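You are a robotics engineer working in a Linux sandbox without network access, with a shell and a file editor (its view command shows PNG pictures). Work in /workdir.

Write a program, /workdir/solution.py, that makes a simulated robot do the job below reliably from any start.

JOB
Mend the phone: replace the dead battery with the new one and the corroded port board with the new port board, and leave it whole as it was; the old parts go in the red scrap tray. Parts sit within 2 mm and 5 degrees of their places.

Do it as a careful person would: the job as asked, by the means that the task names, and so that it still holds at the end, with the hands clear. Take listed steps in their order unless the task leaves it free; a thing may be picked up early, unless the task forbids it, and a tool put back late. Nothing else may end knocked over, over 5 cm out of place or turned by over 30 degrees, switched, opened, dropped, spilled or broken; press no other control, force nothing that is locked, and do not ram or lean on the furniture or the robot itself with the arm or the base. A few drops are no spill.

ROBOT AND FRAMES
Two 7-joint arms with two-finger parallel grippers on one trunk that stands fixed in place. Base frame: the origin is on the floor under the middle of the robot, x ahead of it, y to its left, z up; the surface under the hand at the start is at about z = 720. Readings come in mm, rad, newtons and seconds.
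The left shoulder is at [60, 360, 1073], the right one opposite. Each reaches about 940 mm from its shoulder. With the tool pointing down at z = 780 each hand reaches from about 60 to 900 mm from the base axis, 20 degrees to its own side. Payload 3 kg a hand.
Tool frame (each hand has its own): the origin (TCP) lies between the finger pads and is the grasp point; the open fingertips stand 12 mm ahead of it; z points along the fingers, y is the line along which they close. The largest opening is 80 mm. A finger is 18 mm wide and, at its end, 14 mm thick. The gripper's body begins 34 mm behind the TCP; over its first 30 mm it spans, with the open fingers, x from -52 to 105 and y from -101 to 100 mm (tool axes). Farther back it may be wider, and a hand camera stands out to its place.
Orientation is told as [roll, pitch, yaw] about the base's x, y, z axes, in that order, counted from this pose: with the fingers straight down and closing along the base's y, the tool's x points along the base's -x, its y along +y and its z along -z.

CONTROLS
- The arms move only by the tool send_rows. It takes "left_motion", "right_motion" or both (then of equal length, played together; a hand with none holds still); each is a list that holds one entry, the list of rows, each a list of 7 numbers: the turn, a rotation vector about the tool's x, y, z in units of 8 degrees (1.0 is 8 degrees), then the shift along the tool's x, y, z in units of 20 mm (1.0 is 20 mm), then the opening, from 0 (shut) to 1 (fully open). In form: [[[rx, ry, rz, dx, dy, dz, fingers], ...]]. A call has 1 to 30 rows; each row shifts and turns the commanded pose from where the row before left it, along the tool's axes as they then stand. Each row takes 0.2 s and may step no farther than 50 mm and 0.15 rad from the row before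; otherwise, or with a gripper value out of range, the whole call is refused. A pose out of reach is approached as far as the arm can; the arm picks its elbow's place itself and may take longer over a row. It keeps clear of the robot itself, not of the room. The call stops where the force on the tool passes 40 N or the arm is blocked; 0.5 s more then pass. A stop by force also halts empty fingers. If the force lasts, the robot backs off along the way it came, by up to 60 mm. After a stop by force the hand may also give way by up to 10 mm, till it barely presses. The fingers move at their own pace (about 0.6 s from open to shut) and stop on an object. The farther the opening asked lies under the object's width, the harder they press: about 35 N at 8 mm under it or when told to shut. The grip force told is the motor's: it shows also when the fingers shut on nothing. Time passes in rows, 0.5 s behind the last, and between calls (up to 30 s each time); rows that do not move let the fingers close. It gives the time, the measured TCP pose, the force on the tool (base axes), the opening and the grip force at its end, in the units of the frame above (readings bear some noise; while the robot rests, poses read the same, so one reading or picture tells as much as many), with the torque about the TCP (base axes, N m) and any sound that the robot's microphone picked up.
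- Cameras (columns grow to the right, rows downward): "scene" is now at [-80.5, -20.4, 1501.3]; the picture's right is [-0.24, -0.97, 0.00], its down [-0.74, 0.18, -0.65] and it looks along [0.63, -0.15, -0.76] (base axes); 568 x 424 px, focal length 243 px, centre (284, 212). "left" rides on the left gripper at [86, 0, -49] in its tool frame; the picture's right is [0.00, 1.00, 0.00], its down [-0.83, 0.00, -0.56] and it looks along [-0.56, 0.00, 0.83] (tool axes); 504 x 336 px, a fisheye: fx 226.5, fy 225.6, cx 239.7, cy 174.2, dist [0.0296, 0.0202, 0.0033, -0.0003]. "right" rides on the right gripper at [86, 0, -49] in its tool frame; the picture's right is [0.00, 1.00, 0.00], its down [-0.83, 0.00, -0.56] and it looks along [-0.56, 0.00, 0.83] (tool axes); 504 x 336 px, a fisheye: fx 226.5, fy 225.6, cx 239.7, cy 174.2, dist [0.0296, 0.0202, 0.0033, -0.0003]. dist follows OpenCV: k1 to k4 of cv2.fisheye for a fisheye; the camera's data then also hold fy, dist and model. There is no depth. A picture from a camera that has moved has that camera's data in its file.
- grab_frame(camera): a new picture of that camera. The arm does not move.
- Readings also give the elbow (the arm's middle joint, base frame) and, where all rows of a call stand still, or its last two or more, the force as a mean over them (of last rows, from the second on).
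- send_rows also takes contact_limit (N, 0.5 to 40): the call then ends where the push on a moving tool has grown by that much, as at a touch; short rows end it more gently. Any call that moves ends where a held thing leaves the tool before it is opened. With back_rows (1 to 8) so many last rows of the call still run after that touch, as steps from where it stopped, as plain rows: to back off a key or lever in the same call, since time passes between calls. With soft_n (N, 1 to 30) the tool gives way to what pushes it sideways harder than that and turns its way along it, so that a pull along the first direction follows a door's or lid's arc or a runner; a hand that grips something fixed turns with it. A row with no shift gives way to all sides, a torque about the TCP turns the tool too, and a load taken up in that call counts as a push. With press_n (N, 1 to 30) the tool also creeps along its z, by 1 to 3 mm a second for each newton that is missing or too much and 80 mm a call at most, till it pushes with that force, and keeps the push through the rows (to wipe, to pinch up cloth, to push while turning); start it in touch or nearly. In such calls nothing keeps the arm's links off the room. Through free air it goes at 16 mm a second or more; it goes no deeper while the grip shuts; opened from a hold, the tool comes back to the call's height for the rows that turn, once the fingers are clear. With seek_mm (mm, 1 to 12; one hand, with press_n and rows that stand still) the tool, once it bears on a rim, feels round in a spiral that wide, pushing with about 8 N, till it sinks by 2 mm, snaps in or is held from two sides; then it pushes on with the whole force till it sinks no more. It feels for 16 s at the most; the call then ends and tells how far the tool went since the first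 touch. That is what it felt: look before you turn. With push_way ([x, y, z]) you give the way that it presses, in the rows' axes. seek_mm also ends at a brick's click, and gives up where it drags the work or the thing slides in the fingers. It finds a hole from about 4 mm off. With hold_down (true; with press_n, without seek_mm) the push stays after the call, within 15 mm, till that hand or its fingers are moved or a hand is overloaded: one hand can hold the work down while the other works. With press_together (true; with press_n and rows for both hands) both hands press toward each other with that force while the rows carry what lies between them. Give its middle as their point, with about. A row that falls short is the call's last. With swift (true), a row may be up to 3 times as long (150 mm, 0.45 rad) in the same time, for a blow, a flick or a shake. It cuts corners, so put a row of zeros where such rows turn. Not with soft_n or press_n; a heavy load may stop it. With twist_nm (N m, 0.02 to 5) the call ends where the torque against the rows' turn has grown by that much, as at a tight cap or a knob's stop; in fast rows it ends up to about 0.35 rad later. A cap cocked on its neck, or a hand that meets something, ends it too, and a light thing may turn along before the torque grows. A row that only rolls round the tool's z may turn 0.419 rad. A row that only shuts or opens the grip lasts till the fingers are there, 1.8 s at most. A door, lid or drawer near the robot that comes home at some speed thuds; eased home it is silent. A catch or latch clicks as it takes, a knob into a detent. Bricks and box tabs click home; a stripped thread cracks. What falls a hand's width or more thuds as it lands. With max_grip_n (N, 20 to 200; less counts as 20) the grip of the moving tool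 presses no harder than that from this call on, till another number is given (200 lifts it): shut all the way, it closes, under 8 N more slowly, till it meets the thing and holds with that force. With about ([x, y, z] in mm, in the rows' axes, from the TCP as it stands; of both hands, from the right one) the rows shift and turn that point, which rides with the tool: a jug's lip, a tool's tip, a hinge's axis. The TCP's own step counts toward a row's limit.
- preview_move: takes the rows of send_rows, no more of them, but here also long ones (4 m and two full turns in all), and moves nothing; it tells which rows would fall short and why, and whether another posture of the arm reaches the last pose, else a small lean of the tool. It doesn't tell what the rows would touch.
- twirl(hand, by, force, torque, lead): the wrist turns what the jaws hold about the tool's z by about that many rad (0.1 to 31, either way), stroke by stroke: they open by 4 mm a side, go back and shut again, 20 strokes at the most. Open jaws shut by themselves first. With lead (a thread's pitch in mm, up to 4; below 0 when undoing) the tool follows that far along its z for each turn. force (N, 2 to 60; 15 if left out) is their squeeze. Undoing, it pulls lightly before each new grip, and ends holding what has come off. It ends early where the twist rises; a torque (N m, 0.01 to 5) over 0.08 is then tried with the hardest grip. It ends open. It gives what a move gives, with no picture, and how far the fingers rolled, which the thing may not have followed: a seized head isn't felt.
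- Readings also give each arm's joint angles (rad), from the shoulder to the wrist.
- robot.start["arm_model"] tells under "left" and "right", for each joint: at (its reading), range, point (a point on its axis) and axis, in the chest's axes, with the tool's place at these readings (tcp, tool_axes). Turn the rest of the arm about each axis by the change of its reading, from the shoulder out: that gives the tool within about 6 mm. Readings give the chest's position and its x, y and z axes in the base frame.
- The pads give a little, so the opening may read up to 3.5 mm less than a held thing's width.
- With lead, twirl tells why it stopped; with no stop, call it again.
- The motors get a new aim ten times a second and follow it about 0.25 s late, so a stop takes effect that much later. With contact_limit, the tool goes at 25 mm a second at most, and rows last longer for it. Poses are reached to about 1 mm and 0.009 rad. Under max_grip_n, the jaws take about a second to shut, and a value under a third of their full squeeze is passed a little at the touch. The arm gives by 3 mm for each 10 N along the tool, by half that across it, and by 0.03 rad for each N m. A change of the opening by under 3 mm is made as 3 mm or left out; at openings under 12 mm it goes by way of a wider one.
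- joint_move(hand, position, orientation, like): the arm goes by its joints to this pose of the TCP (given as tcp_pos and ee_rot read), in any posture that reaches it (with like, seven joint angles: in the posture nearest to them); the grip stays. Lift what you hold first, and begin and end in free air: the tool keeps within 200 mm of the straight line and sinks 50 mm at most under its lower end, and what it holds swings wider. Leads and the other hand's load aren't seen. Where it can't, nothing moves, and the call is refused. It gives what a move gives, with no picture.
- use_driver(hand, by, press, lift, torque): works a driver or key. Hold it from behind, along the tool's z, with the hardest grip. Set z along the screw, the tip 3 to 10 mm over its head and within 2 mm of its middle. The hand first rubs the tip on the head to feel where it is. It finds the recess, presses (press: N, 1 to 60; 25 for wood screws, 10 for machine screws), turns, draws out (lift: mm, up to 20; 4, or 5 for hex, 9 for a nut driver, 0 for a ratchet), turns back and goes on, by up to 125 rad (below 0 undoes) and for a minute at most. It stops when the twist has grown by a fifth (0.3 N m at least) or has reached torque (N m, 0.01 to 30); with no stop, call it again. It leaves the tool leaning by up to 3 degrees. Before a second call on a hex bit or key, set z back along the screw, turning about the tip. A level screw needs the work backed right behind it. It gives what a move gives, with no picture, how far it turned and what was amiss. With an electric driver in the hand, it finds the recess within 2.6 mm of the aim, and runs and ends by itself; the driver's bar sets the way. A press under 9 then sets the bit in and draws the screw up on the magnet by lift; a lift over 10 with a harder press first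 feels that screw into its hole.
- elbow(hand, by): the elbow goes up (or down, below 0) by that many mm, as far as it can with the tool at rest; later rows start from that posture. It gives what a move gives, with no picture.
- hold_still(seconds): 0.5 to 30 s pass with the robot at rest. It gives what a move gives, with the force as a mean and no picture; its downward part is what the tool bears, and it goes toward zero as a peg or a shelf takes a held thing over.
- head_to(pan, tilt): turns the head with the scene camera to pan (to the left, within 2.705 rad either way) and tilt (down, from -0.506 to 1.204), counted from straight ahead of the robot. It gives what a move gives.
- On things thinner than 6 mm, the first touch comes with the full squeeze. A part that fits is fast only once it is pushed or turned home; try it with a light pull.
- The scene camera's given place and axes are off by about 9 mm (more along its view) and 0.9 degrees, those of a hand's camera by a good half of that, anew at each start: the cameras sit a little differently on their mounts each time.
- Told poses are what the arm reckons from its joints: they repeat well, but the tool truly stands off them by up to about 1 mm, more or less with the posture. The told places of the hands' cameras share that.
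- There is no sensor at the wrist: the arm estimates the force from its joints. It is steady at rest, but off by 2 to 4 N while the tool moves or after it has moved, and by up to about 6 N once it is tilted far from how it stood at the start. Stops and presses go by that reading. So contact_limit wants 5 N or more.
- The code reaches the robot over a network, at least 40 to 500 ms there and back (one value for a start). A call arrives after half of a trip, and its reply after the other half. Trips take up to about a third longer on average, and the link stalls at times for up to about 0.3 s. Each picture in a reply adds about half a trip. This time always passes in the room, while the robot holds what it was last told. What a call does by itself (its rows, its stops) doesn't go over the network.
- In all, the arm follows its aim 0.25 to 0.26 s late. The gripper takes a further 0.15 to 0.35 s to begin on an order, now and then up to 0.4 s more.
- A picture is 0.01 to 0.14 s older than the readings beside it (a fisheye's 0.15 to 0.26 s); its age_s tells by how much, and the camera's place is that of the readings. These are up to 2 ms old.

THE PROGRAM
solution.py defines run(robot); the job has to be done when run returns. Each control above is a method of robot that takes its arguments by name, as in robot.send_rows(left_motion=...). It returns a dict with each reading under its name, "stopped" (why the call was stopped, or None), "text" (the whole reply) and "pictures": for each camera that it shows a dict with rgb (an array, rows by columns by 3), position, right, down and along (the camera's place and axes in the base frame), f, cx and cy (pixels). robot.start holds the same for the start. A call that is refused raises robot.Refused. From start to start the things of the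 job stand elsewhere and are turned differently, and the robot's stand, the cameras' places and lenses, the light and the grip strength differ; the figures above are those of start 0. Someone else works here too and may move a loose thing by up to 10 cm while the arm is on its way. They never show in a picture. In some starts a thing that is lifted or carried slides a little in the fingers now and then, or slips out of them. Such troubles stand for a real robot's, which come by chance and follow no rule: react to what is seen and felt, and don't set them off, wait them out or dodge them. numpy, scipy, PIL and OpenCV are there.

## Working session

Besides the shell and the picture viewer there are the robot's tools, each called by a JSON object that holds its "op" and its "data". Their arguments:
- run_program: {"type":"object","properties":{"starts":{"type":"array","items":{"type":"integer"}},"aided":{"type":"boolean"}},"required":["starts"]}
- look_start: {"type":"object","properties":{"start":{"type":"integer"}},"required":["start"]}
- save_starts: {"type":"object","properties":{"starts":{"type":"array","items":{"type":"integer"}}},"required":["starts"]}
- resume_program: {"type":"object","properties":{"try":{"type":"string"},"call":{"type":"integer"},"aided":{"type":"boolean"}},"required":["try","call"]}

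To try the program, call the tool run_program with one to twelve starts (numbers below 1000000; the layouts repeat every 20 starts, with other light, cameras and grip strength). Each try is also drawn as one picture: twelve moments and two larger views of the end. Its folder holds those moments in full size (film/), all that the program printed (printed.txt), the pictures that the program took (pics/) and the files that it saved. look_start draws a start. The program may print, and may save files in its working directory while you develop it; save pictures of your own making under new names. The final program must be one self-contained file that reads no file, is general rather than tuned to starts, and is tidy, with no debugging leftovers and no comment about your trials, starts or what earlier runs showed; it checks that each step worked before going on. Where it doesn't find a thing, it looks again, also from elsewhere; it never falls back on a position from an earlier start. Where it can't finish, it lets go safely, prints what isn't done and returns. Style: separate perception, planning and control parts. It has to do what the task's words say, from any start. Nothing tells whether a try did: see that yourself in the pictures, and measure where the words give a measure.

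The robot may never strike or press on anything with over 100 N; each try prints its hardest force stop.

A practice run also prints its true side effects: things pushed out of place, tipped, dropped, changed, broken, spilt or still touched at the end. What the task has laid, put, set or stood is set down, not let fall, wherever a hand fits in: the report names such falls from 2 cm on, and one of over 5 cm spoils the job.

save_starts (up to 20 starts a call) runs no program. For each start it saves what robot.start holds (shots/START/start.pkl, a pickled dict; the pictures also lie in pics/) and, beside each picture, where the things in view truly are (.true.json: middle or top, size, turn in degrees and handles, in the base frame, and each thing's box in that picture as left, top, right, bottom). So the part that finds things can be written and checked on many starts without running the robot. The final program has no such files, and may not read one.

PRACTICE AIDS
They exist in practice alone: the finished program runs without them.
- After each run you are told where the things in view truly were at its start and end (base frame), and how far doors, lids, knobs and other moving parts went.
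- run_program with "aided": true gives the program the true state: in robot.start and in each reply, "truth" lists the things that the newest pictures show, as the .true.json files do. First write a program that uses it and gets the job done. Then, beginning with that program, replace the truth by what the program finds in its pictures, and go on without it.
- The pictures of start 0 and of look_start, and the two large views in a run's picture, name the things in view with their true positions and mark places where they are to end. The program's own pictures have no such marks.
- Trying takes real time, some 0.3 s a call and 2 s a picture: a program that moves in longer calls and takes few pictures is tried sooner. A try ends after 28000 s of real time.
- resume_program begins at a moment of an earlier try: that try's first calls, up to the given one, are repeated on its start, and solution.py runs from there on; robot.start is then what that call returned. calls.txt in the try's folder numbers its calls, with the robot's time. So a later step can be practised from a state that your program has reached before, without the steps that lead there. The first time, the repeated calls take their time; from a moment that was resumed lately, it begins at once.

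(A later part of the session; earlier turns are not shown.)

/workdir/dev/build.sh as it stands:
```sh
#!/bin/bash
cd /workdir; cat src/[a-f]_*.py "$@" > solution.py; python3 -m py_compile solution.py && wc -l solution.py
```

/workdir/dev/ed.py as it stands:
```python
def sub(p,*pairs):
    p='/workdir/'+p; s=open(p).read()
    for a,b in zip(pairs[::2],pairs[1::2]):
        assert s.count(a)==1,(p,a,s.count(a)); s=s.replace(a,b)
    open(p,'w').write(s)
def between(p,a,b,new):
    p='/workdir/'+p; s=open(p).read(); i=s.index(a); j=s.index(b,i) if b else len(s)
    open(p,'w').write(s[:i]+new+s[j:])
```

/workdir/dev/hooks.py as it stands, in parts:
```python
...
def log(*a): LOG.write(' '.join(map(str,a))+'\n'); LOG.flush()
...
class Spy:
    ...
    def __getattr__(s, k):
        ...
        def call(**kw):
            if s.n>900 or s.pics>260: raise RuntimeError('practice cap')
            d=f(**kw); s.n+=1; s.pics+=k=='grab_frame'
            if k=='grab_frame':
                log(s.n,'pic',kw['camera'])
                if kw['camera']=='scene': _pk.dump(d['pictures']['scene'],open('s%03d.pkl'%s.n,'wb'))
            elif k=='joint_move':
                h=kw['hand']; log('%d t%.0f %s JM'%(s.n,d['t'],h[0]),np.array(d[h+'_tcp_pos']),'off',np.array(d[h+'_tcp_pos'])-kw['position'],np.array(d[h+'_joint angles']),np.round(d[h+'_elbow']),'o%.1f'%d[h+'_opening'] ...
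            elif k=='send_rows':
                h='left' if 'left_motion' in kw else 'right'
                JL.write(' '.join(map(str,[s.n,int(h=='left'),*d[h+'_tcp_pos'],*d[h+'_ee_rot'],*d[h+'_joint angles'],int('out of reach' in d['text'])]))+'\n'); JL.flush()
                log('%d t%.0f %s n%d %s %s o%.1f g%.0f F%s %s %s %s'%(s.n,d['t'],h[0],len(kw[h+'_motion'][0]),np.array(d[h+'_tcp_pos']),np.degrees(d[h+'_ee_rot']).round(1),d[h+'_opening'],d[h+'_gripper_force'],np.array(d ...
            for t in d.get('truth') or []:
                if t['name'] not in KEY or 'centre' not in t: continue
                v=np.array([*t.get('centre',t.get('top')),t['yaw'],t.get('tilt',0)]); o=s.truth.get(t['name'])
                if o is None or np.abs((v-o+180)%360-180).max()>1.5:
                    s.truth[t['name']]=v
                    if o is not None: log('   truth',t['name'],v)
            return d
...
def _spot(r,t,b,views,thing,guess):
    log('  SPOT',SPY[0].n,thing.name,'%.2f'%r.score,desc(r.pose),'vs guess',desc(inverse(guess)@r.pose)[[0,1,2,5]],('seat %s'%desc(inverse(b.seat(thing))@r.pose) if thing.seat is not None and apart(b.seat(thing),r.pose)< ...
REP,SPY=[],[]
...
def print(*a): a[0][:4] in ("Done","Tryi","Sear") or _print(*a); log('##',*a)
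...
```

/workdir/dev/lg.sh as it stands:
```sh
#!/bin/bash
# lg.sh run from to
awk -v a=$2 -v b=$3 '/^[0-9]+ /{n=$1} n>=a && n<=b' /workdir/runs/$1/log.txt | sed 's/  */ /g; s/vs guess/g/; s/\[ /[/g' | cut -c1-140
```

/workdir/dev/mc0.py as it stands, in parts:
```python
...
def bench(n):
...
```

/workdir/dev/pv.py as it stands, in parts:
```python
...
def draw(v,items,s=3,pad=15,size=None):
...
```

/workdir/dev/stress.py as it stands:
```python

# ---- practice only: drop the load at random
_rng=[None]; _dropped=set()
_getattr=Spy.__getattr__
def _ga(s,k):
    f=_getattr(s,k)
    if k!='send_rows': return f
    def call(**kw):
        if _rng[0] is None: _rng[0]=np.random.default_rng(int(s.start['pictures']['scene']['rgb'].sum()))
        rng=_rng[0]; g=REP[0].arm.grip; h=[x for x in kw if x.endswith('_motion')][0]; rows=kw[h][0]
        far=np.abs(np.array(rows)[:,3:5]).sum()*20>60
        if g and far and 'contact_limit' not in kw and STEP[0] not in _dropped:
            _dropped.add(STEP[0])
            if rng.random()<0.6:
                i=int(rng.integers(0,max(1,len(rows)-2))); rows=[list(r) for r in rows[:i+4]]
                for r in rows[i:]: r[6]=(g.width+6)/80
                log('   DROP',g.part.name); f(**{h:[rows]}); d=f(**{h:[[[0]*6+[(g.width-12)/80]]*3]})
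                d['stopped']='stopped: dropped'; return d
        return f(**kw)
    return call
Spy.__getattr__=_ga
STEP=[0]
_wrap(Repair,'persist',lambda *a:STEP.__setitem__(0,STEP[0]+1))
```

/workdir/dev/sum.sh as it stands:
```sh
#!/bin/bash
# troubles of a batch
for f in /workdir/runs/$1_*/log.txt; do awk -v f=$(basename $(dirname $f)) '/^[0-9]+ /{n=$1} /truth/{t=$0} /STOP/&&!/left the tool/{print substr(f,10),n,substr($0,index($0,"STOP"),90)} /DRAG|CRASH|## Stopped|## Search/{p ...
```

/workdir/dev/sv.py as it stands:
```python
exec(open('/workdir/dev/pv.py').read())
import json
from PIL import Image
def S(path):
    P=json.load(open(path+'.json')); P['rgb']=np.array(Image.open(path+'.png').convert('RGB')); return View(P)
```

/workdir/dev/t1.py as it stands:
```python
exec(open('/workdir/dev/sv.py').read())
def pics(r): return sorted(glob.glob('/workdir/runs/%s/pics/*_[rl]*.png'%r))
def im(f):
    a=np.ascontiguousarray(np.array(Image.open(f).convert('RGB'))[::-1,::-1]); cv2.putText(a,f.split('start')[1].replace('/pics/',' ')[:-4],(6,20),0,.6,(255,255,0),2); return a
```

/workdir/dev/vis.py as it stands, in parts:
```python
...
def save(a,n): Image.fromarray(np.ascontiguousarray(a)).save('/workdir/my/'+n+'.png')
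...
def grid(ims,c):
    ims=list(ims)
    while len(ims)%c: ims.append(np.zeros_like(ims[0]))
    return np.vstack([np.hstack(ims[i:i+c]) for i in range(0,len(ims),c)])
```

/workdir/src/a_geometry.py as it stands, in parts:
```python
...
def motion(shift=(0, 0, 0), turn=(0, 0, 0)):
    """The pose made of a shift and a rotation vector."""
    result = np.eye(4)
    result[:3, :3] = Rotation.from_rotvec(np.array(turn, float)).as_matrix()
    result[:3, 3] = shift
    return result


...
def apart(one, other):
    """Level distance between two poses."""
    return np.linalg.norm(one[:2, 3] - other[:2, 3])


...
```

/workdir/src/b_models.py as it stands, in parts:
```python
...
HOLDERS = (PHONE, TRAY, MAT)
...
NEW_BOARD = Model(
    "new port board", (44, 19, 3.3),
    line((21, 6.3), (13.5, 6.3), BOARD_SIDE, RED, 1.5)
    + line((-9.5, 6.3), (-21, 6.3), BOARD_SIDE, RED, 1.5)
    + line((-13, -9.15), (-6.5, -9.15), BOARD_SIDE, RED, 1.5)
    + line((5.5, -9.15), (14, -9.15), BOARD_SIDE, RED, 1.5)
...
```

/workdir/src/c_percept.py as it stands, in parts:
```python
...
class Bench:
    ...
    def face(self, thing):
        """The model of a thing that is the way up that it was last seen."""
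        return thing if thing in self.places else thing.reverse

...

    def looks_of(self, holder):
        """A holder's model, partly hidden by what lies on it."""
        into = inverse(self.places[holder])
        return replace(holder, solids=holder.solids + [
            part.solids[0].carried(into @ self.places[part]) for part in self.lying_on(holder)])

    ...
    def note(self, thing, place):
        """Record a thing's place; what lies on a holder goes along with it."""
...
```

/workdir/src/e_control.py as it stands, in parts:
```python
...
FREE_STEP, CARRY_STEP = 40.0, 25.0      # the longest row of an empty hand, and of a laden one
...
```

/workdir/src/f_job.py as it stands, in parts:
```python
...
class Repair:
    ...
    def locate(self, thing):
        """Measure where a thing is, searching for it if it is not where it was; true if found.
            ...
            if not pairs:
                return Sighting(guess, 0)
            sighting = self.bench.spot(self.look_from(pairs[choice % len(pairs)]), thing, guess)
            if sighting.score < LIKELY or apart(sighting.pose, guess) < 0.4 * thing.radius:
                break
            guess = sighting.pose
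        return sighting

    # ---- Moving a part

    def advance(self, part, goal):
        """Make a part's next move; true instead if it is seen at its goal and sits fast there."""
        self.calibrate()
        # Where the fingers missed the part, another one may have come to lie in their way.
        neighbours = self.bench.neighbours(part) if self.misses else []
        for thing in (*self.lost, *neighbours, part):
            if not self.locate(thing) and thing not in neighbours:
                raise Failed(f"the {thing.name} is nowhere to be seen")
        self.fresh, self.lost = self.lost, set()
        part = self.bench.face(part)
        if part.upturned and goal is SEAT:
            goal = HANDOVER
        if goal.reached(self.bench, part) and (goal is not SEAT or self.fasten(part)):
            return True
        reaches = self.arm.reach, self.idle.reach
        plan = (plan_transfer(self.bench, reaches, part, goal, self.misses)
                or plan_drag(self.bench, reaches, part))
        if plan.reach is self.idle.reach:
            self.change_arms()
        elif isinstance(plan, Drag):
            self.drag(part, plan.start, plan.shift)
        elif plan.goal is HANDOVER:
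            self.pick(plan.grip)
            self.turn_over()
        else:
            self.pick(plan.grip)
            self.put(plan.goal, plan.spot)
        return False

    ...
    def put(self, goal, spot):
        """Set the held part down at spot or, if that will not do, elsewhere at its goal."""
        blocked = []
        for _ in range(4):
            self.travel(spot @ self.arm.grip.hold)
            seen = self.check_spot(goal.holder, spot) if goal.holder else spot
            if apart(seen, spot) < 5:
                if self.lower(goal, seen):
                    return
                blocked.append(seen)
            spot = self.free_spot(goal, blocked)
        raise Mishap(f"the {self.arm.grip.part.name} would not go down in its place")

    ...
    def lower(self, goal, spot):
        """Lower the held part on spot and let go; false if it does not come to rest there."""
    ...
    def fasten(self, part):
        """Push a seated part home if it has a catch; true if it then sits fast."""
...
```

View /workdir/my/a.png

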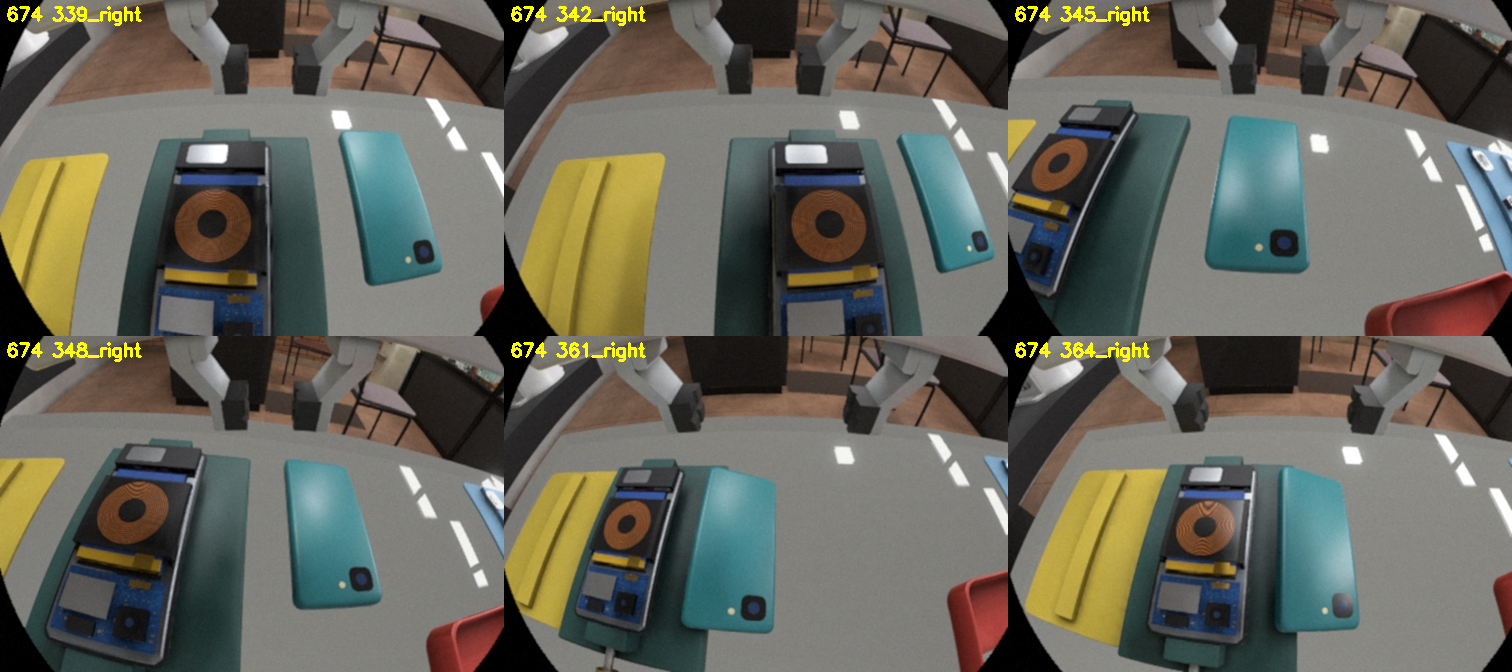

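```bash
cd /workdir; cat dev/mkres.py; cut -c1-200 dev/res.py | head -30; grep -n "CARRY_STEP\|neighbours\|misses" src/[c-f]*.py | grep -v "match.misses"; grep -h -B6 "left the tool" runs/0[234]*/log.txt | grep -E "left the tool" | awk '{print $4, $0}' | sed -E 's/^(n[0-9]+).* o([0-9.]+) g[0-9]+ F(\[[^]]*\]) *(CL)?.*row ([0-9]+).*/\1 o\2 \3 \4 row\5/' | sed 's/  */ /g' | head -70 | paste - - -
```

```text
from mc0 import *
import base64,zlib
out={}
for run,n,step in eval(sys.argv[1]):
    st=W(run,n).P['state']; b=Bench(View(load(sorted(glob.glob('/workdir/runs/%s/s[0-9]*.pkl'%run))[-1])))
    out[run]=dict(places={k:v.tolist() for k,v in st['places'].items()},centre=st['centre'].tolist(),side=st['side'],arms={k:(m.tolist(),float(h),bool(c)) for k,(m,h,c) in st['arms'].items()},margins=np.minimum(b.margins,255).astype(int).tolist(),step=step,tcp=W(run,n).tool[:3,3].tolist())
blob=base64.b64encode(zlib.compress(json.dumps(out).encode())).decode()
open('res.py','w').write('''

# ---- practice only: go on from a saved state
import base64 as _b, zlib as _z, json as _j
_ST=_j.loads(_z.decompress(_b.b64decode(%r)))
def _prep(s):
    st=min(_ST.values(),key=lambda st:np.linalg.norm(np.subtract(st['tcp'],s.robot.start[st['side']+'_tcp_pos'])))
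    M={m.name:m for m in (COVER,COIL,SPEAKER,NEW_BATTERY,DEAD_BATTERY,NEW_BOARD,OLD_BOARD,LEAFLET,*HOLDERS)}
    b=s.bench=Bench.__new__(Bench); b.places={M[k]:np.array(v) for k,v in st['places'].items()}; b.grid=Grid(np.array(st['centre']),420,4); b.margins=np.array(st['margins'],float)
    for a in (s.arm,s.idle):
        m,a.height_error,a.calibrated=st['arms'][a.side]; a.mount=np.array(m); a._read(s.robot.start); a.aim=a.tool; a.aim_opening=a.opening
    if st['side']=='left': s.arm,s.idle=s.idle,s.arm
    return st['step']
def _run(robot):
    s=Repair(robot); k=_prep(s)
    for w,p,g in STEPS[k:k+1]: s.persist(s.advance,p,g); print('OK',w)
'''%blob)


# ---- practice only: go on from a saved state
import base64 as _b, zlib as _z, json as _j
_ST=_j.loads(_z.decompress(_b.b64decode('eJztnfuO5Laxh19lsH/LA/FO5VWC4GC8O06M2F5jdnIOgiDvfsgSb1JTd6kpdZdRRe/0RS2Jv49VvEj6z5eaqf/58fn28cml+vKXl/98+fO3t6/vP9p//uP7H+/mX3/960/1a13XqhFSS1lzymutCale6tcG/pO
def _prep(s):
    st=min(_ST.values(),key=lambda st:np.linalg.norm(np.subtract(st['tcp'],s.robot.start[st['side']+'_tcp_pos'])))
    M={m.name:m for m in (COVER,COIL,SPEAKER,NEW_BATTERY,DEAD_BATTERY,NEW_BOARD,OLD_BOARD,LEAFLET,*HOLDERS)}
    b=s.bench=Bench.__new__(Bench); b.places={M[k]:np.array(v) for k,v in st['places'].items()}; b.grid=Grid(np.array(st['centre']),420,4); b.margins=np.array(st['margins'],float)
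    for a in (s.arm,s.idle):
        m,a.height_error,a.calibrated=st['arms'][a.side]; a.mount=np.array(m); a._read(s.robot.start); a.aim=a.tool; a.aim_opening=a.opening
    if st['side']=='left': s.arm,s.idle=s.idle,s.arm
    return st['step']
def _run(robot):
    s=Repair(robot); k=_prep(s)
    for w,p,g in STEPS[k:k+1]: s.persist(s.advance,p,g); print('OK',w)
src/c_percept.py:150:    def misses(self, view, frame, camera=None):
src/c_percept.py:350:    def neighbours(self, part):
src/d_plan.py:319:def plan_transfer(bench, reaches, part, goal, misses):
src/d_plan.py:322:    misses are the poses of the tool in which the part could not be taken before.
src/d_plan.py:326:            if not any(alike(bench.places[part] @ grip.hold, miss) for miss in misses):
src/d_plan.py:396:    choices = (plain, []), (every, []), (plain, bench.neighbours(part))
src/e_control.py:6:FREE_STEP, CARRY_STEP = 40.0, 25.0      # the longest row of an empty hand, and of a laden one
src/f_job.py:31:        self.misses = []        # poses of the tool in which the present part could not be taken
src/f_job.py:124:        step = CARRY_STEP if self.arm.grip else FREE_STEP
src/f_job.py:199:        neighbours = self.bench.neighbours(part) if self.misses else []
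src/f_job.py:200:        for thing in (*self.lost, *neighbours, part):
src/f_job.py:201:            if not self.locate(thing) and thing not in neighbours:
src/f_job.py:210:        plan = (plan_transfer(self.bench, reaches, part, goal, self.misses)
src/f_job.py:225:        self.misses.append(start)
src/f_job.py:235:        self.misses.append(target)
src/f_job.py:248:        self.misses, arm.heard = [], ""
src/f_job.py:256:            giver.move(giving, step=CARRY_STEP)
src/f_job.py:270:            self.arm.move(self.arm.reach.hover, step=CARRY_STEP)
n1 o40.1 [-0.5 0.2 -1.7] row1	with ## Trying again with the coil plate: the right hand was stopped in row 1 (right hand): the held thing left the tool; the commanded pose is now the measured one.	n21 o36.4 [-0.9 -0.9 1.7] row5
with ## Trying again with the new battery: the right hand was stopped in row 5 (right hand): the held thing left the tool; the commanded pose is now the measured one.	n15 o26.4 [-1.8 0.2 0. ] row8	the ## Trying again: the right hand was stopped in row 8 (right hand): the held thing left the tool; the commanded pose is now the measured one.
n4 o17.8 [ 4.7 -0.8 2. ] row4	the ## Trying again: the right hand was stopped in row 4 (right hand): the held thing left the tool; the commanded pose is now the measured one.	n17 o31.2 [-0.9 0.5 -1.6] row11
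the ## Trying again: the right hand was stopped in row 11 (right hand): the held thing left the tool; the commanded pose is now the measured one.	n4 o53.0 [-1.9 -0.7 -0.3] row4	the ## Trying again: the right hand was stopped in row 4 (right hand): the held thing left the tool; the commanded pose is now the measured one.
n15 o38.8 [-3.4 1.1 -0.8] row5	the ## Trying again: the right hand was stopped in row 5 (right hand): the held thing left the tool; the commanded pose is now the measured one.	n14 o34.0 [-0.5 -1.1 -0.8] row13
the ## Trying again: the right hand was stopped in row 13 (right hand): the held thing left the tool; the commanded pose is now the measured one.	n7 o29.9 [ 0.6 0.3 -0.1] row6	the ## Trying again: the left hand was stopped in row 6 (left hand): the held thing left the tool; the commanded pose is now the measured one.
n30 o31.4 [ 0.1 -0.1 1. ] CL row7	n30 o37.1 [ 0.3 -0.5 0.5] row9	the ## Trying again: the right hand was stopped in row 9 (right hand): the held thing left the tool; the commanded pose is now the measured one.
n14 o28.5 [1.3 0.3 0.6] row7	the ## Trying again: the left hand was stopped in row 7 (left hand): the held thing left the tool; the commanded pose is now the measured one.	n16 o37.7 [-0.4 -0.8 0.9] row11
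the ## Trying again: the right hand was stopped in row 11 (right hand): the held thing left the tool; the commanded pose is now the measured one.	n19 o21.6 [2.3 0.2 1.1] row17	the ## Trying again: the left hand was stopped in row 17 (left hand): the held thing left the tool; the commanded pose is now the measured one.
n17 o38.4 [ 1.3 -1.2 -0.1] row6	the ## Trying again: the right hand was stopped in row 6 (right hand): the held thing left the tool; the commanded pose is now the measured one.	n16 o28.5 [ 0.3 0.2 -0.2] row12
the ## Trying again: the right hand was stopped in row 12 (right hand): the held thing left the tool; the commanded pose is now the measured one.	n17 o37.4 [ 1.4 -0.4 -0.6] row10	the ## Trying again: the right hand was stopped in row 10 (right hand): the held thing left the tool; the commanded pose is now the measured one.
n13 o27.4 [ 1.5 -0.1 -0.5] row9	the ## Trying again: the right hand was stopped in row 9 (right hand): the held thing left the tool; the commanded pose is now the measured one.	n18 o34.3 [ 0.1 -0.7 -0.9] row16
the ## Trying again: the right hand was stopped in row 16 (right hand): the held thing left the tool; the commanded pose is now the measured one.	n30 o28.0 [-0.6 1. 0.7] row24	the ## Trying again: the right hand was stopped in row 24 (right hand): the held thing left the tool; the commanded pose is now the measured one.
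n17 o36.0 [ 0.1 -1.1 0.7] row7	the ## Trying again: the right hand was stopped in row 7 (right hand): the held thing left the tool; the commanded pose is now the measured one.	n17 o28.5 [-1.3 0.5 0.1] row12
the ## Trying again: the right hand was stopped in row 12 (right hand): the held thing left the tool; the commanded pose is now the measured one.	n16 o32.8 [-0.2 -0.6 0.4] row14	the ## Trying again: the right hand was stopped in row 14 (right hand): the held thing left the tool; the commanded pose is now the measured one.
n18 o36.8 [-1.3 0.1 2.8] row16	the ## Trying again: the right hand was stopped in row 16 (right hand): the held thing left the tool; the commanded pose is now the measured one.	n19 o38.6 [0.2 0.5 0.1] row5
the ## Trying again: the right hand was stopped in row 5 (right hand): the held thing left the tool; the commanded pose is now the measured one.	n20 o51.7 [ 0.3 -0.5 -0.4] row14	the ## Trying again: the right hand was stopped in row 14 (right hand): the held thing left the tool; the commanded pose is now the measured one.
n15 o31.5 [ 1.4 -1.1 0.5] row15	the ## Trying again: the right hand was stopped in row 15 (right hand): the held thing left the tool; the commanded pose is now the measured one.	n24 o31.9 [-2.7 -3.2 1.4] row8
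the ## Trying again: the right hand was stopped in row 8 (right hand): the held thing left the tool; the commanded pose is now the measured one.	n24 o25.5 [-0.2 0.9 0.7] row8	the ## Trying again: the right hand was stopped in row 8 (right hand): the held thing left the tool; the commanded pose is now the measured one.
n30 o39.9 [ 1. -0.1 1.5] row15	the ## Trying again: the left hand was stopped in row 15 (left hand): the held thing left the tool; the commanded pose is now the measured one.	JM 65 t136 r JM [ 551.7 -93.8 1083.9] off [ -8.2 46.3 -30. ] [0.23 0.07 0.21 1.94 0.2 1.22 0.34] [ 157. -320. 1382.] o42.7 STOP stopped (right hand): the held thing left the tool; the commanded pose is now the measured one
the ## Trying again: the right hand was stopped (right hand): the held thing left the tool; the commanded pose is now the measured one.	n30 o46.6 [-0.5 -1.4 0.1] row25	the ## Trying again: the right hand was stopped in row 25 (right hand): the held thing left the tool; the commanded pose is now the measured one.
n21 o38.1 [-1.1 -3.4 1.2] row12	the ## Trying again: the right hand was stopped in row 12 (right hand): the held thing left the tool; the commanded pose is now the measured one.	n30 o28.3 [-0.6 1.4 -1.1] row28
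the ## Trying again: the right hand was stopped in row 28 (right hand): the held thing left the tool; the commanded pose is now the measured one.	n5 o50.3 [ 1.8 -0.8 -1. ] row5	the ## Trying again: the left hand was stopped in row 5 (left hand): the held thing left the tool; the commanded pose is now the measured one.
n12 o47.9 [-0.3 -0.8 0.8] row10		
```

```bash
cd /workdir/dev; python3 - <<'E'
from ed import *
sub('src/e_control.py','''FREE_STEP, CARRY_STEP = 40.0, 25.0      # the longest row of an empty hand, and of a laden one
''','''FREE_STEP, CARRY_STEP = 40.0, 25.0      # the longest row of an empty hand, and of a laden one
SKIM_STEP = 8.0         # and of a laden one close over things, which a slipping load may shove
''')
sub('src/c_percept.py','''    def looks_of(self, holder):''','''    def surroundings(self, part):
        """The holders that a part may touch, and its neighbours."""
        part = self.face(part)
        holders = [holder for holder in HOLDERS
                   if apart(self.places[holder], self.places[part]) < holder.radius + part.radius]
        return holders + self.neighbours(part)

    def looks_of(self, holder):''')
sub('src/f_job.py','step = CARRY_STEP if self.arm.grip else FREE_STEP','step = SKIM_STEP if self.arm.grip else FREE_STEP',
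'''        # Where the fingers missed the part, another one may have come to lie in their way.
        neighbours = self.bench.neighbours(part) if self.misses else []
        for thing in (*self.lost, *neighbours, part):
            if not self.locate(thing) and thing not in neighbours:
''','''        # Where a move went amiss, other things may have been in its way or been pushed by it.
        nearby = self.bench.surroundings(part) if self.misses and self.locate(part) else []
        for thing in (*self.lost, *nearby, part):
            if not self.locate(thing) and thing not in nearby:
''','''self.fasten(part)):
            return True
''','''self.fasten(part)):
            self.misses = []
            return True
''','''        self.misses, arm.heard = [], ""
''','''        arm.heard = ""
''','''                if self.lower(goal, seen):
''','''                if self.lower(goal, seen):
                    self.misses = []
''','# poses of the tool in which the present part could not be taken','# poses of the tool in which the present part was tried in vain')
sub('src/d_plan.py','in which the part could not be taken before.','in which the part was tried in vain before.')
E
python3 mkres.py "[('045_start674',321,9)]"; sed -i 's/    s=Repair(robot); k=_prep(s)/    s=Repair(robot); k=_prep(s); s.misses=[np.eye(4)]/' res.py; cd ..; sed -n 319,323p runs/045_start674/calls.txt; dev/build.sh dev/hooks.py dev/res.py
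```

```text
319 560.3 s send_rows
320 561.2 s send_rows
321 561.4 s grab_frame
322 577.2 s send_rows
323 579.6 s joint_move
1857 solution.py
```

{"op": "resume_program", "data": {"try": "045_start674", "call": 321, "aided": true}}

```text
start 674: the program ran to its end; ended at 692 s after 78 calls; force stops 0; side effects: ph scrap was pushed out of place; ph frame was pushed out of place; picture: runs/046_start674/film.png
truly, at the start (base frame, mm): new port board middle [431.0, 24.0, 732.0], turned 175.0 degrees; new battery middle [436.0, -61.0, 732.0], turned -170.0 degrees; back cover middle [610.0, -18.0, 759.0], turned -180.0 degrees; red scrap tray top [805.0, -143.0, 724.0], turned -180.0 degrees; leaflet middle [572.0, -348.0, 853.0], turned 175.0 degrees; clamped phone middle [610.0, -27.0, 740.0], turned -180.0 degrees; red scrap tray middle [805.0, -143.0, 734.0], turned -180.0 degrees; new parts mat middle [434.0, -26.0, 725.0], turned -176.0 degrees
truly, at the end (base frame, mm): new port board middle [548.0, 18.0, 757.0], turned 178.0 degrees; new battery middle [547.0, -25.0, 758.0], turned 178.0 degrees; back cover middle [547.0, -31.0, 759.0], turned 178.0 degrees; red scrap tray top [857.0, -142.0, 724.0], turned -179.0 degrees; clamped phone middle [547.0, -40.0, 740.0], turned 178.0 degrees; new parts mat middle [422.0, -23.0, 725.0], turned 178.0 degrees; leaflet middle [572.0, -348.0, 853.0], turned 175.0 degrees; red scrap tray middle [857.0, -142.0, 734.0], turned -179.0 degrees
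OK refit the back cover
```

```bash
cd /workdir; grep -E "SPOT|PLAN|DRAG|NOTE|##|snap|STOP|Error" runs/046_start674/log.txt | sed 's/  */ /g; s/vs guess/g/; s/\[ /[/g' | cut -c1-140
```

```text
 SPOT 6 back cover 1.00 [621.5 -22.9 731.9 0.2 -21.3 178.4] g [-1.2 4.1 -29.8 -1.3] seat [-10.8 5.2 -23.1 0.2 -21.3 -1.6] 2.4s
 SPOT 13 scrap tray 0.98 [856.9 -141.6 720. 0. 0. 0.6] g [0. 1.4 0. 0.1] 0.0s
 NOTE scrap tray [0. 1.4 0.1]
 SPOT 20 phone 0.82 [547.6 -30.7 720. 0. 0. 178.4] g [63. 13.1 0. -1.6] 0.4s
 SPOT 26 phone 0.81 [547.7 -30.4 720. 0. 0. 178.4] g [-0. -0.3 0. 0. ] 0.1s
 NOTE phone [63. 12.8 -1.6]
 SPOT 32 back cover 0.54 [626.7 8.4 717.6 -0.8 2.3 -2.2] g [-66.4 -48. 10.8 -179. ] 3.1s
 SPOT 38 back cover 0.69 [621.1 -23.2 730.7 0.4 -20.1 178.2] g [-4.8 -31.9 12.5 -179.3] 3.4s
 SPOT 44 back cover 0.93 [621.4 -23. 731.5 0.1 -20.9 178.5] g [-0. -0.1 0.8 0.3] 0.2s
 PLAN back cover Seat [0. 0. 7.2 0. 0. 0. ] 5.4 5 [547.3 -30.4 755. 0. 0. 178.4] 0.2s
 SPOT 62 back cover 0.99 [547.7 -30.2 756.4 0. 0. 178.3] g [-0.3 -0.2 1.4 -0.1] seat [-0.3 -0.2 1.4 0. 0. -0. ] 0.2s
71 t684 r n1 [547.3 -30.6 776. ] [-0.2 -0.2 88.5] o19.8 g0 F[-1.8 -3.1 21.4] snap 
 SPOT 78 back cover 0.99 [547.8 -30.4 755. 0. 0. 178.4] g [-0.1 0.2 -1.4 0. ] seat [-0.1 -0. 0. 0. 0. 0. ] 0.2s
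## OK refit the back cover
```

```bash
cd /workdir/dev; python3 - <<'E'
from ed import *
sub('src/c_percept.py','''        part = self.face(part)
        holders''','''        holders''')
sub('src/f_job.py','''        # Where a move went amiss, other things may have been in its way or been pushed by it.
        nearby = self.bench.surroundings(part) if self.misses and self.locate(part) else []
        for thing in (*self.lost, *nearby, part):
            if not self.locate(thing) and thing not in nearby:
''','''        if self.misses and self.locate(part):
            self.look_round(self.bench.face(part))
        for thing in (*self.lost, part):
            if not self.locate(thing):
''','''    # ---- Moving a part
''','''    def look_round(self, part):
        """Measure what lies round a part; it may have been in the way or have been pushed."""
        place = self.bench.places[part]
        for thing in self.bench.surroundings(part):
            self.locate(thing)
        self.bench.note(part, place)

    # ---- Moving a part
''')
E
./lg.sh 045_start645 127 140 | grep -v truth; awk '$1>=128 && $1<=139' ../runs/045_start645/joints.txt
```

```text
127 pic right
 track []
128 t237 r n8 [879.2 -152.1 757.2] [5.9 -23.9 -0.6] o43.0 g19 F[1.1 0.6 1.6] CL 
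129 t238 r n2 [879.2 -152.1 757.4] [5.9 -23.9 -0.6] o43.0 g20 F[1. 0.6 1.7] 
130 t243 r n22 [879.9 -151.6 748.2] [5.7 -24. -0.5] o43.0 g20 F[0.1 0.3 7. ] CL 
131 t244 r n3 [879.4 -152.1 746.6] [6.3 -23.9 -0.8] o52.1 g0 F[-1.1 0.4 0.7] 
132 t248 r n30 [861.9 -136.3 783.2] [-0.4 -12.2 56.2] o52.1 g0 F[0.9 0.5 1. ] 
## Trying again: the right hand fell short of its aim.
133 t252 r JM [640. -160.1 1053.8] off [-0.24 -0.12 -0. ] [0.36 0.21 -0.04 1.84 0.01 1.08 0.32] [197. -311. 1365.] o52.1 
134 t258 r n30 [840.5 -111.9 800.7] [-8.4 4.8 136.5] o52.1 g0 F[-0.2 -0.7 -0.2] 
135 t259 r n2 [840.5 -111.9 800.8] [-8.4 4.9 136.5] o52.1 g0 F[-0.2 -0.7 -0.2] 
136 t260 r n1 [840.5 -111.9 800.7] [-8.4 4.9 136.5] o52.1 g0 F[-0.2 -0.7 -0.2] 
137 pic right
138 t262 r n6 [802.4 -152. 800.4] [-8.5 5. 136.4] o52.1 g0 F[0.2 2.3 0.9] 
139 t263 r n1 [802.6 -151.9 800.6] [-8.5 5. 136.4] o52.1 g0 F[0.1 2.3 1. ] 
140 pic right
 NOTE scrap tray [-1.3 -0.8 -0.2]
 SPOT 140 dead battery 0.99 [884.7 -150.8 724. 0. 0. 90.3] g [-0.4 -0. 0. -1.5] 0.1s
## Done: put the dead battery in the scrap tray.
128 0 879.2 -152.1 757.2 0.103 -0.417 -0.01 0.272 1.29 -0.038 0.949 0.052 0.475 0.216 0
129 0 879.2 -152.1 757.4 0.103 -0.417 -0.01 0.272 1.288 -0.038 0.949 0.052 0.475 0.216 0
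130 0 879.9 -151.6 748.2 0.099 -0.419 -0.008 0.272 1.321 -0.04 0.913 0.051 0.478 0.218 0
131 0 879.4 -152.1 746.6 0.11 -0.417 -0.014 0.267 1.321 -0.031 0.92 0.056 0.471 0.213 0
132 0 861.9 -136.3 783.2 -0.007 -0.213 0.981 0.19 1.477 0.211 0.44 -0.075 1.072 -0.756 1
134 0 840.5 -111.9 800.7 -0.147 0.084 2.382 0.152 1.22 0.302 0.895 -0.353 0.897 -1.955 0
135 0 840.5 -111.9 800.8 -0.147 0.086 2.382 0.152 1.22 0.302 0.895 -0.353 0.897 -1.953 0
136 0 840.5 -111.9 800.7 -0.147 0.086 2.382 0.152 1.22 0.302 0.895 -0.353 0.897 -1.953 0
138 0 802.4 -152.0 800.4 -0.148 0.087 2.381 0.047 1.004 0.304 1.314 -0.375 0.703 -1.927 0
139 0 802.6 -151.9 800.6 -0.148 0.087 2.381 0.047 1.004 0.304 1.314 -0.375 0.703 -1.927 0
```

```bash
cd /workdir; sed -i 's/s.n>900 or s.pics>260/s.n>1300 or s.pics>340/' dev/hooks.py; dev/build.sh dev/hooks.py dev/stress.py
```

```text
1870 solution.py
```

{"op": "run_program", "data": {"starts": [681,682,684,686,687,689,694,695], "aided": true}}

```text
start 681: the program ran to its end; ended at 970 s after 553 calls; force stops 0; side effects: none; picture: runs/047_start681/film.png
truly, at the start (base frame, mm): new port board middle [382.0, -177.0, 732.0], turned 153.0 degrees; new battery middle [355.0, -257.0, 732.0], turned 168.0 degrees; back cover middle [560.0, -118.0, 759.0], turned -180.0 degrees; red scrap tray top [755.0, -243.0, 724.0], turned -180.0 degrees; leaflet middle [489.0, -457.0, 853.0], turned -180.0 degrees; clamped phone middle [560.0, -127.0, 740.0], turned -180.0 degrees; new parts mat middle [366.0, -224.0, 725.0], turned 162.0 degrees
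truly, at the end (base frame, mm): new port board middle [560.0, -69.0, 757.0], turned 180.0 degrees; new battery middle [560.0, -112.0, 758.0], turned 180.0 degrees; back cover middle [560.0, -118.0, 759.0], turned 180.0 degrees; dead battery middle [756.0, -274.0, 726.0], turned 180.0 degrees; corroded port board middle [755.0, -211.0, 726.0], turned 180.0 degrees; red scrap tray top [755.0, -243.0, 724.0], turned -180.0 degrees; leaflet middle [489.0, -457.0, 853.0], turned -180.0 degrees; new parts mat middle [366.0, -224.0, 725.0], turned 162.0 degrees

start 682: the program ran to its end; ended at 1332 s after 658 calls; force stops 0; side effects: none; picture: runs/047_start682/film.png
truly, at the start (base frame, mm): new port board middle [379.0, -7.0, 732.0], turned 168.0 degrees; new battery middle [374.0, -92.0, 732.0], turned -177.0 degrees; back cover middle [560.0, -18.0, 759.0], turned -180.0 degrees; red scrap tray top [755.0, -143.0, 724.0], turned -180.0 degrees; leaflet middle [534.0, -376.0, 853.0], turned -168.0 degrees; clamped phone middle [560.0, -27.0, 740.0], turned -180.0 degrees; new parts mat middle [376.0, -57.0, 725.0], turned 177.0 degrees; red scrap tray middle [755.0, -143.0, 734.0], turned -180.0 degrees
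truly, at the end (base frame, mm): back cover middle [560.0, -18.0, 759.0], turned 180.0 degrees; dead battery middle [756.0, -110.0, 726.0], turned -180.0 degrees; corroded port board middle [716.0, -151.0, 726.0], turned -93.0 degrees; red scrap tray top [755.0, -143.0, 724.0], turned -180.0 degrees; leaflet middle [534.0, -376.0, 853.0], turned -168.0 degrees

start 684: the program ran to its end; ended at 1230 s after 629 calls; force stops 0; side effects: none; picture: runs/047_start684/film.png
truly, at the start (base frame, mm): new port board middle [408.0, -184.0, 732.0], turned 171.0 degrees; new battery middle [408.0, -269.0, 732.0], turned -174.0 degrees; back cover middle [560.0, -68.0, 759.0], turned -180.0 degrees; red scrap tray top [755.0, -193.0, 724.0], turned -180.0 degrees; clamped phone middle [560.0, -77.0, 740.0], turned -180.0 degrees; leaflet middle [663.0, -445.0, 853.0], turned -179.0 degrees; new parts mat middle [408.0, -234.0, 725.0], turned -180.0 degrees; red scrap tray middle [755.0, -193.0, 734.0], turned -180.0 degrees
truly, at the end (base frame, mm): new port board middle [560.0, -19.0, 757.0], turned -180.0 degrees; new battery middle [560.0, -62.0, 758.0], turned -180.0 degrees; back cover middle [560.0, -68.0, 759.0], turned 180.0 degrees; dead battery middle [755.0, -193.0, 726.0], turned 0.0 degrees; corroded port board middle [715.0, -201.0, 726.0], turned -90.0 degrees; red scrap tray top [755.0, -193.0, 724.0], turned 180.0 degrees; new parts mat middle [408.0, -234.0, 725.0], turned -180.0 degrees; leaflet middle [663.0, -445.0, 853.0], turned -179.0 degrees

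start 686: the program ran to its end; ended at 1137 s after 630 calls; force stops 0; side effects: none; picture: runs/047_start686/film.png
truly, at the start (base frame, mm): new port board middle [368.0, 31.0, 732.0], turned 164.0 degrees; new battery middle [358.0, -54.0, 732.0], turned 179.0 degrees; back cover middle [560.0, -18.0, 759.0], turned -180.0 degrees; red scrap tray top [755.0, -143.0, 724.0], turned -180.0 degrees; leaflet middle [635.0, -395.0, 853.0], turned -171.0 degrees; red scrap tray middle [755.0, -143.0, 734.0], turned -180.0 degrees; clamped phone middle [560.0, -27.0, 740.0], turned -180.0 degrees; new parts mat middle [362.0, -19.0, 725.0], turned 173.0 degrees
truly, at the end (base frame, mm): new port board middle [559.0, 31.0, 757.0], turned -180.0 degrees; new battery middle [560.0, -11.0, 758.0], turned 180.0 degrees; back cover middle [560.0, -18.0, 759.0], turned -180.0 degrees; dead battery middle [738.0, -141.0, 726.0], turned 0.0 degrees; corroded port board middle [755.0, -93.0, 726.0], turned -180.0 degrees; red scrap tray top [755.0, -143.0, 724.0], turned -180.0 degrees; leaflet middle [635.0, -395.0, 853.0], turned -171.0 degrees

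start 687: the program ran to its end; ended at 1068 s after 616 calls; force stops 0; side effects: none; picture: runs/047_start687/film.png
truly, at the start (base frame, mm): new port board middle [698.0, -151.0, 732.0], turned -85.0 degrees; new battery middle [780.0, -130.0, 732.0], turned -70.0 degrees; back cover middle [718.0, 60.0, 759.0], turned -90.0 degrees; red scrap tray top [843.0, 255.0, 724.0], turned -90.0 degrees; new parts mat middle [746.0, -138.0, 725.0], turned -76.0 degrees; clamped phone middle [727.0, 60.0, 740.0], turned -90.0 degrees; camera bezel middle [633.0, 460.0, 731.0], turned -78.0 degrees; camera module middle [698.0, 459.0, 734.0], turned 105.0 degrees; red scrap tray middle [843.0, 255.0, 734.0], turned -90.0 degrees; dual sim holder middle [757.0, 458.0, 731.0], turned 87.0 degrees; camera bezel middle [638.0, 552.0, 731.0], turned -108.0 degrees
truly, at the end (base frame, mm): back cover middle [718.0, 60.0, 759.0], turned -90.0 degrees; dead battery middle [811.0, 255.0, 726.0], turned -90.0 degrees; corroded port board middle [835.0, 294.0, 726.0], turned 0.0 degrees; red scrap tray top [843.0, 255.0, 724.0], turned -90.0 degrees

start 689: the program ran to its end; ended at 1650 s after 1017 calls; force stops 0; side effects: none; picture: runs/047_start689/film.png
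truly, at the start (base frame, mm): new port board middle [347.0, -51.0, 732.0], turned 168.0 degrees; new battery middle [342.0, -136.0, 732.0], turned -177.0 degrees; back cover middle [560.0, -18.0, 759.0], turned -180.0 degrees; red scrap tray top [755.0, -143.0, 724.0], turned -180.0 degrees; leaflet middle [531.0, -390.0, 853.0], turned -170.0 degrees; clamped phone middle [560.0, -27.0, 740.0], turned -180.0 degrees; new parts mat middle [344.0, -101.0, 725.0], turned 177.0 degrees; red scrap tray middle [755.0, -143.0, 734.0], turned -180.0 degrees
truly, at the end (base frame, mm): back cover middle [560.0, -18.0, 759.0], turned -180.0 degrees; dead battery middle [755.0, -142.0, 726.0], turned 0.0 degrees; corroded port board middle [755.0, -95.0, 726.0], turned -180.0 degrees; red scrap tray top [755.0, -143.0, 724.0], turned -180.0 degrees; leaflet middle [531.0, -390.0, 853.0], turned -170.0 degrees

start 694: the program ran to its end; ended at 1412 s after 688 calls; force stops 0; side effects: none; picture: runs/047_start694/film.png
truly, at the start (base frame, mm): new port board middle [431.0, 24.0, 732.0], turned 175.0 degrees; new battery middle [436.0, -61.0, 732.0], turned -170.0 degrees; back cover middle [610.0, -18.0, 759.0], turned -180.0 degrees; red scrap tray top [805.0, -143.0, 724.0], turned -180.0 degrees; leaflet middle [572.0, -348.0, 853.0], turned 175.0 degrees; clamped phone middle [610.0, -27.0, 740.0], turned -180.0 degrees; new parts mat middle [434.0, -26.0, 725.0], turned -176.0 degrees
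truly, at the end (base frame, mm): back cover middle [610.0, -18.0, 759.0], turned -180.0 degrees; dead battery middle [780.0, -134.0, 726.0], turned 89.0 degrees; corroded port board middle [800.0, -97.0, 726.0], turned -180.0 degrees; red scrap tray top [799.0, -136.0, 724.0], turned -179.0 degrees; leaflet middle [572.0, -348.0, 853.0], turned 175.0 degrees

start 695: the program ran to its end; ended at 1655 s after 899 calls; force stops 0; side effects: none; picture: runs/047_start695/film.png
truly, at the start (base frame, mm): new port board middle [388.0, -52.0, 732.0], turned 163.0 degrees; new battery middle [375.0, -136.0, 732.0], turned 178.0 degrees; back cover middle [560.0, -18.0, 759.0], turned -180.0 degrees; red scrap tray top [755.0, -143.0, 724.0], turned -180.0 degrees; leaflet middle [581.0, -379.0, 853.0], turned -179.0 degrees; clamped phone middle [560.0, -27.0, 740.0], turned -180.0 degrees; red scrap tray middle [755.0, -143.0, 734.0], turned -180.0 degrees; new parts mat middle [380.0, -101.0, 725.0], turned 172.0 degrees
truly, at the end (base frame, mm): back cover middle [560.0, -18.0, 759.0], turned -180.0 degrees; dead battery middle [753.0, -175.0, 726.0], turned 180.0 degrees; corroded port board middle [754.0, -111.0, 726.0], turned -180.0 degrees; red scrap tray top [755.0, -143.0, 724.0], turned -180.0 degrees; leaflet middle [581.0, -379.0, 853.0], turned -179.0 degrees
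```

```bash
cd /workdir; dev/sum.sh 047
```

```text
681 113 ## Searching for the loudspeaker.
681 END 553 drops 5
682 82 the back cover is not held; the fingers are 0 mm apart. |  back cover [ 626. -16. 738. -180. 27.]
682 214 ## Searching for the corroded port board.
682 END 658 drops 5
684 END 629 drops 7
686 END 630 drops 7
687 END 616 drops 5
689 340 the new port board is not held; the fingers are 0 mm apart. |  new port board [365. -46. 731. 175. 7.]
689 383 the new port board is not held; the fingers are 0 mm apart. |  new port board [365. -78. 730. 170. 8.]
689 420 the new port board is not held; the fingers are 0 mm apart. |  new port board [364. -79. 730. 161. 13.]
689 457 the new port board is not held; the fingers are 0 mm apart. |  new port board [364. -79. 730. 161. 13.]
689 494 the new port board is not held; the fingers are 0 mm apart. |  new port board [364. -79. 730. 161. 13.]
689 531 the new port board is not held; the fingers are 0 mm apart. |  new port board [368. -79. 730. 177. 10.]
689 568 the new port board is not held; the fingers are 0 mm apart. |  new port board [367. -81. 729. 172. 12.]
689 END 1017 drops 9
694 END 688 drops 6
695 82 the back cover is not held; the fingers are 48 mm apart. |  back cover [495. 2. 739. 176. 23.]
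695 495 ## Searching for the back cover.
695 684 ## Searching for the back cover.
695 750 ## Searching for the back cover.
695 END 899 drops 7
```

```bash
cd /workdir; dev/lg.sh 047_start689 285 612 | grep -E "SPOT [0-9]+ new|PLAN|DRAG|DROP|##|truth new" | cut -c1-110; dev/lg.sh 047_start689 452 457; cd dev; cat > /tmp/e7.py <<'E'
exec(open('/workdir/dev/t1.py').read())
import re
ims=[]
for l in open('/workdir/runs/047_start689/log.txt'):
    m=re.match(r'\s*SPOT (\d+) new port board \S+ \[([^]]*)\]',l)
    if m and int(m[1]) in range(328,460):
        v=W('047_start689',int(m[1])); d=np.array(m[2].split(),float); g=motion(d[:3],Rotation.from_euler('xyz',d[3:],degrees=True).as_rotvec())
        ims.append(np.ascontiguousarray(draw(v,[(NEW_BOARD,g)],s=2,size=(480,400)))); print(m[1])
save(grid(ims[:6],3),'a')
E
python3 - < /tmp/e7.py && echo ok
```

```text
 SPOT 289 new port board 1.00 [346.5 -50.8 730. 0. 0. 168.1] g [0.1 -0.3 0. -0. ] 0.3s
 PLAN new port board Seat [0. 0. 0.9 0. 0. 0. ] 0.0 10 [559.7 31.1 755.5 0. 0. 179.9] 0.0s
 truth new port board [347. -51. 740. 168. 1.]
 DROP new port board
 truth new port board [364. -45. 730. 171. 14.]
## Trying again: the right hand was stopped: dropped.
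 SPOT 304 new port board 1.00 [363. -44.5 728.8 1.7 -15.2 171.5] g [12.1 7.5 -1.2 1.7] 2.8s
 SPOT 310 new port board 1.00 [362.9 -44.7 728.8 3.1 -15.4 171.5] g [0.1 0.2 0. 0. ] 0.2s
 SPOT 335 new port board 1.00 [362.9 -44.6 728.4 3. -14.8 171.2] g [-0.1 -0.1 -0.4 -0.4] 0.2s
 PLAN new port board Aside [9.7 -0. 3.6 17.2 0. 90. ] 0.0 10 [679.7 -30.4 720. 0. 0. 179.9] 2.3s
 truth new port board [365. -46. 731. 175. 7.]
## Trying again: the new port board is not held; the fingers are 0 mm apart.
 truth new port board [364. -46. 730. 165. 14.]
 SPOT 347 new port board 1.00 [363.1 -46. 729. 3.9 -15. 166. ] g [-0.4 1.6 -1. -5.2] 0.2s
 truth new port board [363. -77. 730. 160. 13.]
 SPOT 372 new port board 0.97 [361.9 -76.7 728.9 4.7 -13.8 160.1] g [-6. 30.2 -0.5 -5.8] 2.2s
 SPOT 378 new port board 1.00 [362. -76.9 728.7 4.3 -13.7 160.5] g [-0.2 0.2 -0.2 0.4] 0.2s
 PLAN new port board Aside [9.7 -0. 3.6 17.2 0. 90. ] 0.0 10 [679.8 -30.1 720. 0. 0. 179.9] 3.3s
 truth new port board [365. -78. 730. 170. 8.]
## Trying again: the new port board is not held; the fingers are 0 mm apart.
 truth new port board [364. -79. 730. 161. 13.]
 SPOT 390 new port board 1.00 [363.3 -78.7 728.4 5.1 -13. 161.3] g [-1.8 1.1 -1.6 1. ] 0.2s
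 SPOT 415 new port board 1.00 [363.3 -78.7 729. 5.3 -13.8 161.6] g [0.2 0.1 0.5 0.4] 0.2s
 PLAN new port board Aside [19.4 -0. 3.6 17.2 0. 90. ] 0.0 10 [691.6 -42.1 720. 0. 0. 179.9] 2.1s
## Trying again: the new port board is not held; the fingers are 0 mm apart.
 SPOT 427 new port board 1.00 [363.4 -78.6 728.5 4.5 -13.6 161.5] g [-0. -0.3 -1.5 0.1] 0.1s
 SPOT 452 new port board 0.97 [363.3 -78.5 728.2 4.9 -13.6 161.6] g [0. -0.1 -0.3 0.1] 0.1s
 PLAN new port board Aside [19.4 -0. 3.6 -17.2 0. -90. ] 0.0 10 [380. 30.4 720. 0. 0. 179.9] 2.8s
## Trying again: the new port board is not held; the fingers are 0 mm apart.
 SPOT 464 new port board 1.00 [363.6 -78.6 727.9 4.1 -12.9 161.4] g [-0.3 0.3 -2.1 -0.3] 0.2s
 SPOT 489 new port board 1.00 [363.4 -78.5 728.2 3.2 -13.1 161.5] g [0.2 0. 0.2 0.1] 0.2s
 PLAN new port board Aside [19.4 -0. 4.8 24.6 0. 90. ] 0.0 10 [691.8 -18.7 720. 0. 0. 179.9] 3.3s
## Trying again: the new port board is not held; the fingers are 0 mm apart.
 SPOT 501 new port board 1.00 [363.5 -78.4 728.4 3.4 -13.3 161.6] g [-0. -0.2 -1.6 0.1] 0.2s
 SPOT 526 new port board 1.00 [363.3 -78.6 728.6 4.7 -13.6 161.5] g [0.1 0.3 0.1 -0. ] 0.2s
 PLAN new port board Aside [9.7 -0. 4. -17.2 0. -90. ] 0.4 10 [379.9 30.6 720. 0. 0. 179.8] 2.2s
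 truth new port board [368. -79. 730. 177. 10.]
## Trying again: the new port board is not held; the fingers are 0 mm apart.
 truth new port board [367. -81. 729. 172. 12.]
 SPOT 538 new port board 1.00 [366.4 -80.9 728.1 2.6 -12.9 172.5] g [-3.6 1.5 -1.9 11. ] 0.2s
 SPOT 563 new port board 1.00 [366.4 -80.7 727.5 1.8 -12.8 172.6] g [-0. -0.2 -0.6 0.1] 0.2s
 PLAN new port board Aside [19.4 -0. 3.6 17.2 0. 90. ] 0.0 10 [691.7 -42.3 720. 0. 0. 179.9] 1.8s
## Trying again: the new port board is not held; the fingers are 0 mm apart.
 SPOT 575 new port board 1.00 [366.5 -80.7 727.2 2.4 -12.5 172.3] g [-0.1 -0.3 -2.8 0. ] 0.2s
 SPOT 600 new port board 0.99 [366.6 -80.6 727.2 2. -12.6 172.3] g [-0.1 -0.1 0. 0. ] 0.2s
 PLAN new port board Aside [-19.4 0. 3.6 17.2 0. 90. ] 0.0 10 [379.7 18.6 720. 0. 0. 179.8] 1.9s
 truth new port board [362. -80. 733. 166. 13.]
 truth new port board [361. -79. 742. 166. 13.]
 truth new port board [374. 19. 759. 174. 2.]
 truth new port board [375. 19. 731. 174. 2.]
 truth new port board [374. 19. 723. 174. 2.]
 truth new port board [375. 19. 722. 174. 0.]
452 pic right
 SPOT 452 new port board 0.97 [363.3 -78.5 728.2 4.9 -13.6 161.6] g [0. -0.1 -0.3 0.1] 0.1s
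 PLAN new port board Aside [19.4 -0. 3.6 -17.2 0. -90. ] 0.0 10 [380. 30.4 720. 0. 0. 179.9] 2.8s
453 t736 r n21 [346.3 -71.5 771.5] [-4.7 -3.6 -17.1] o30.0 g0 F[-2.6 1.1 1.2] 
454 t738 r n6 [345.6 -71.6 755.6] [-4.8 -3.6 -17. ] o30.0 g0 F[-1.4 0.5 1.4] CL 
455 t739 r n2 [345.6 -71.6 755.8] [-4.7 -3.6 -17. ] o30.0 g0 F[-1.3 0.6 1.4] 
456 t742 r n12 [346.6 -71.3 750.1] [-4.7 -3.6 -17. ] o30.0 g0 F[-1.8 0.5 1.6] CL 
457 t744 r n4 [346.6 -71.2 750. ] [-4.7 -3.6 -17. ] o0.0 g0 F[-1.7 0.7 0.9] 
## Trying again: the new port board is not held; the fingers are 0 mm apart.
335
347
372
378
390
415
427
452
ok
```

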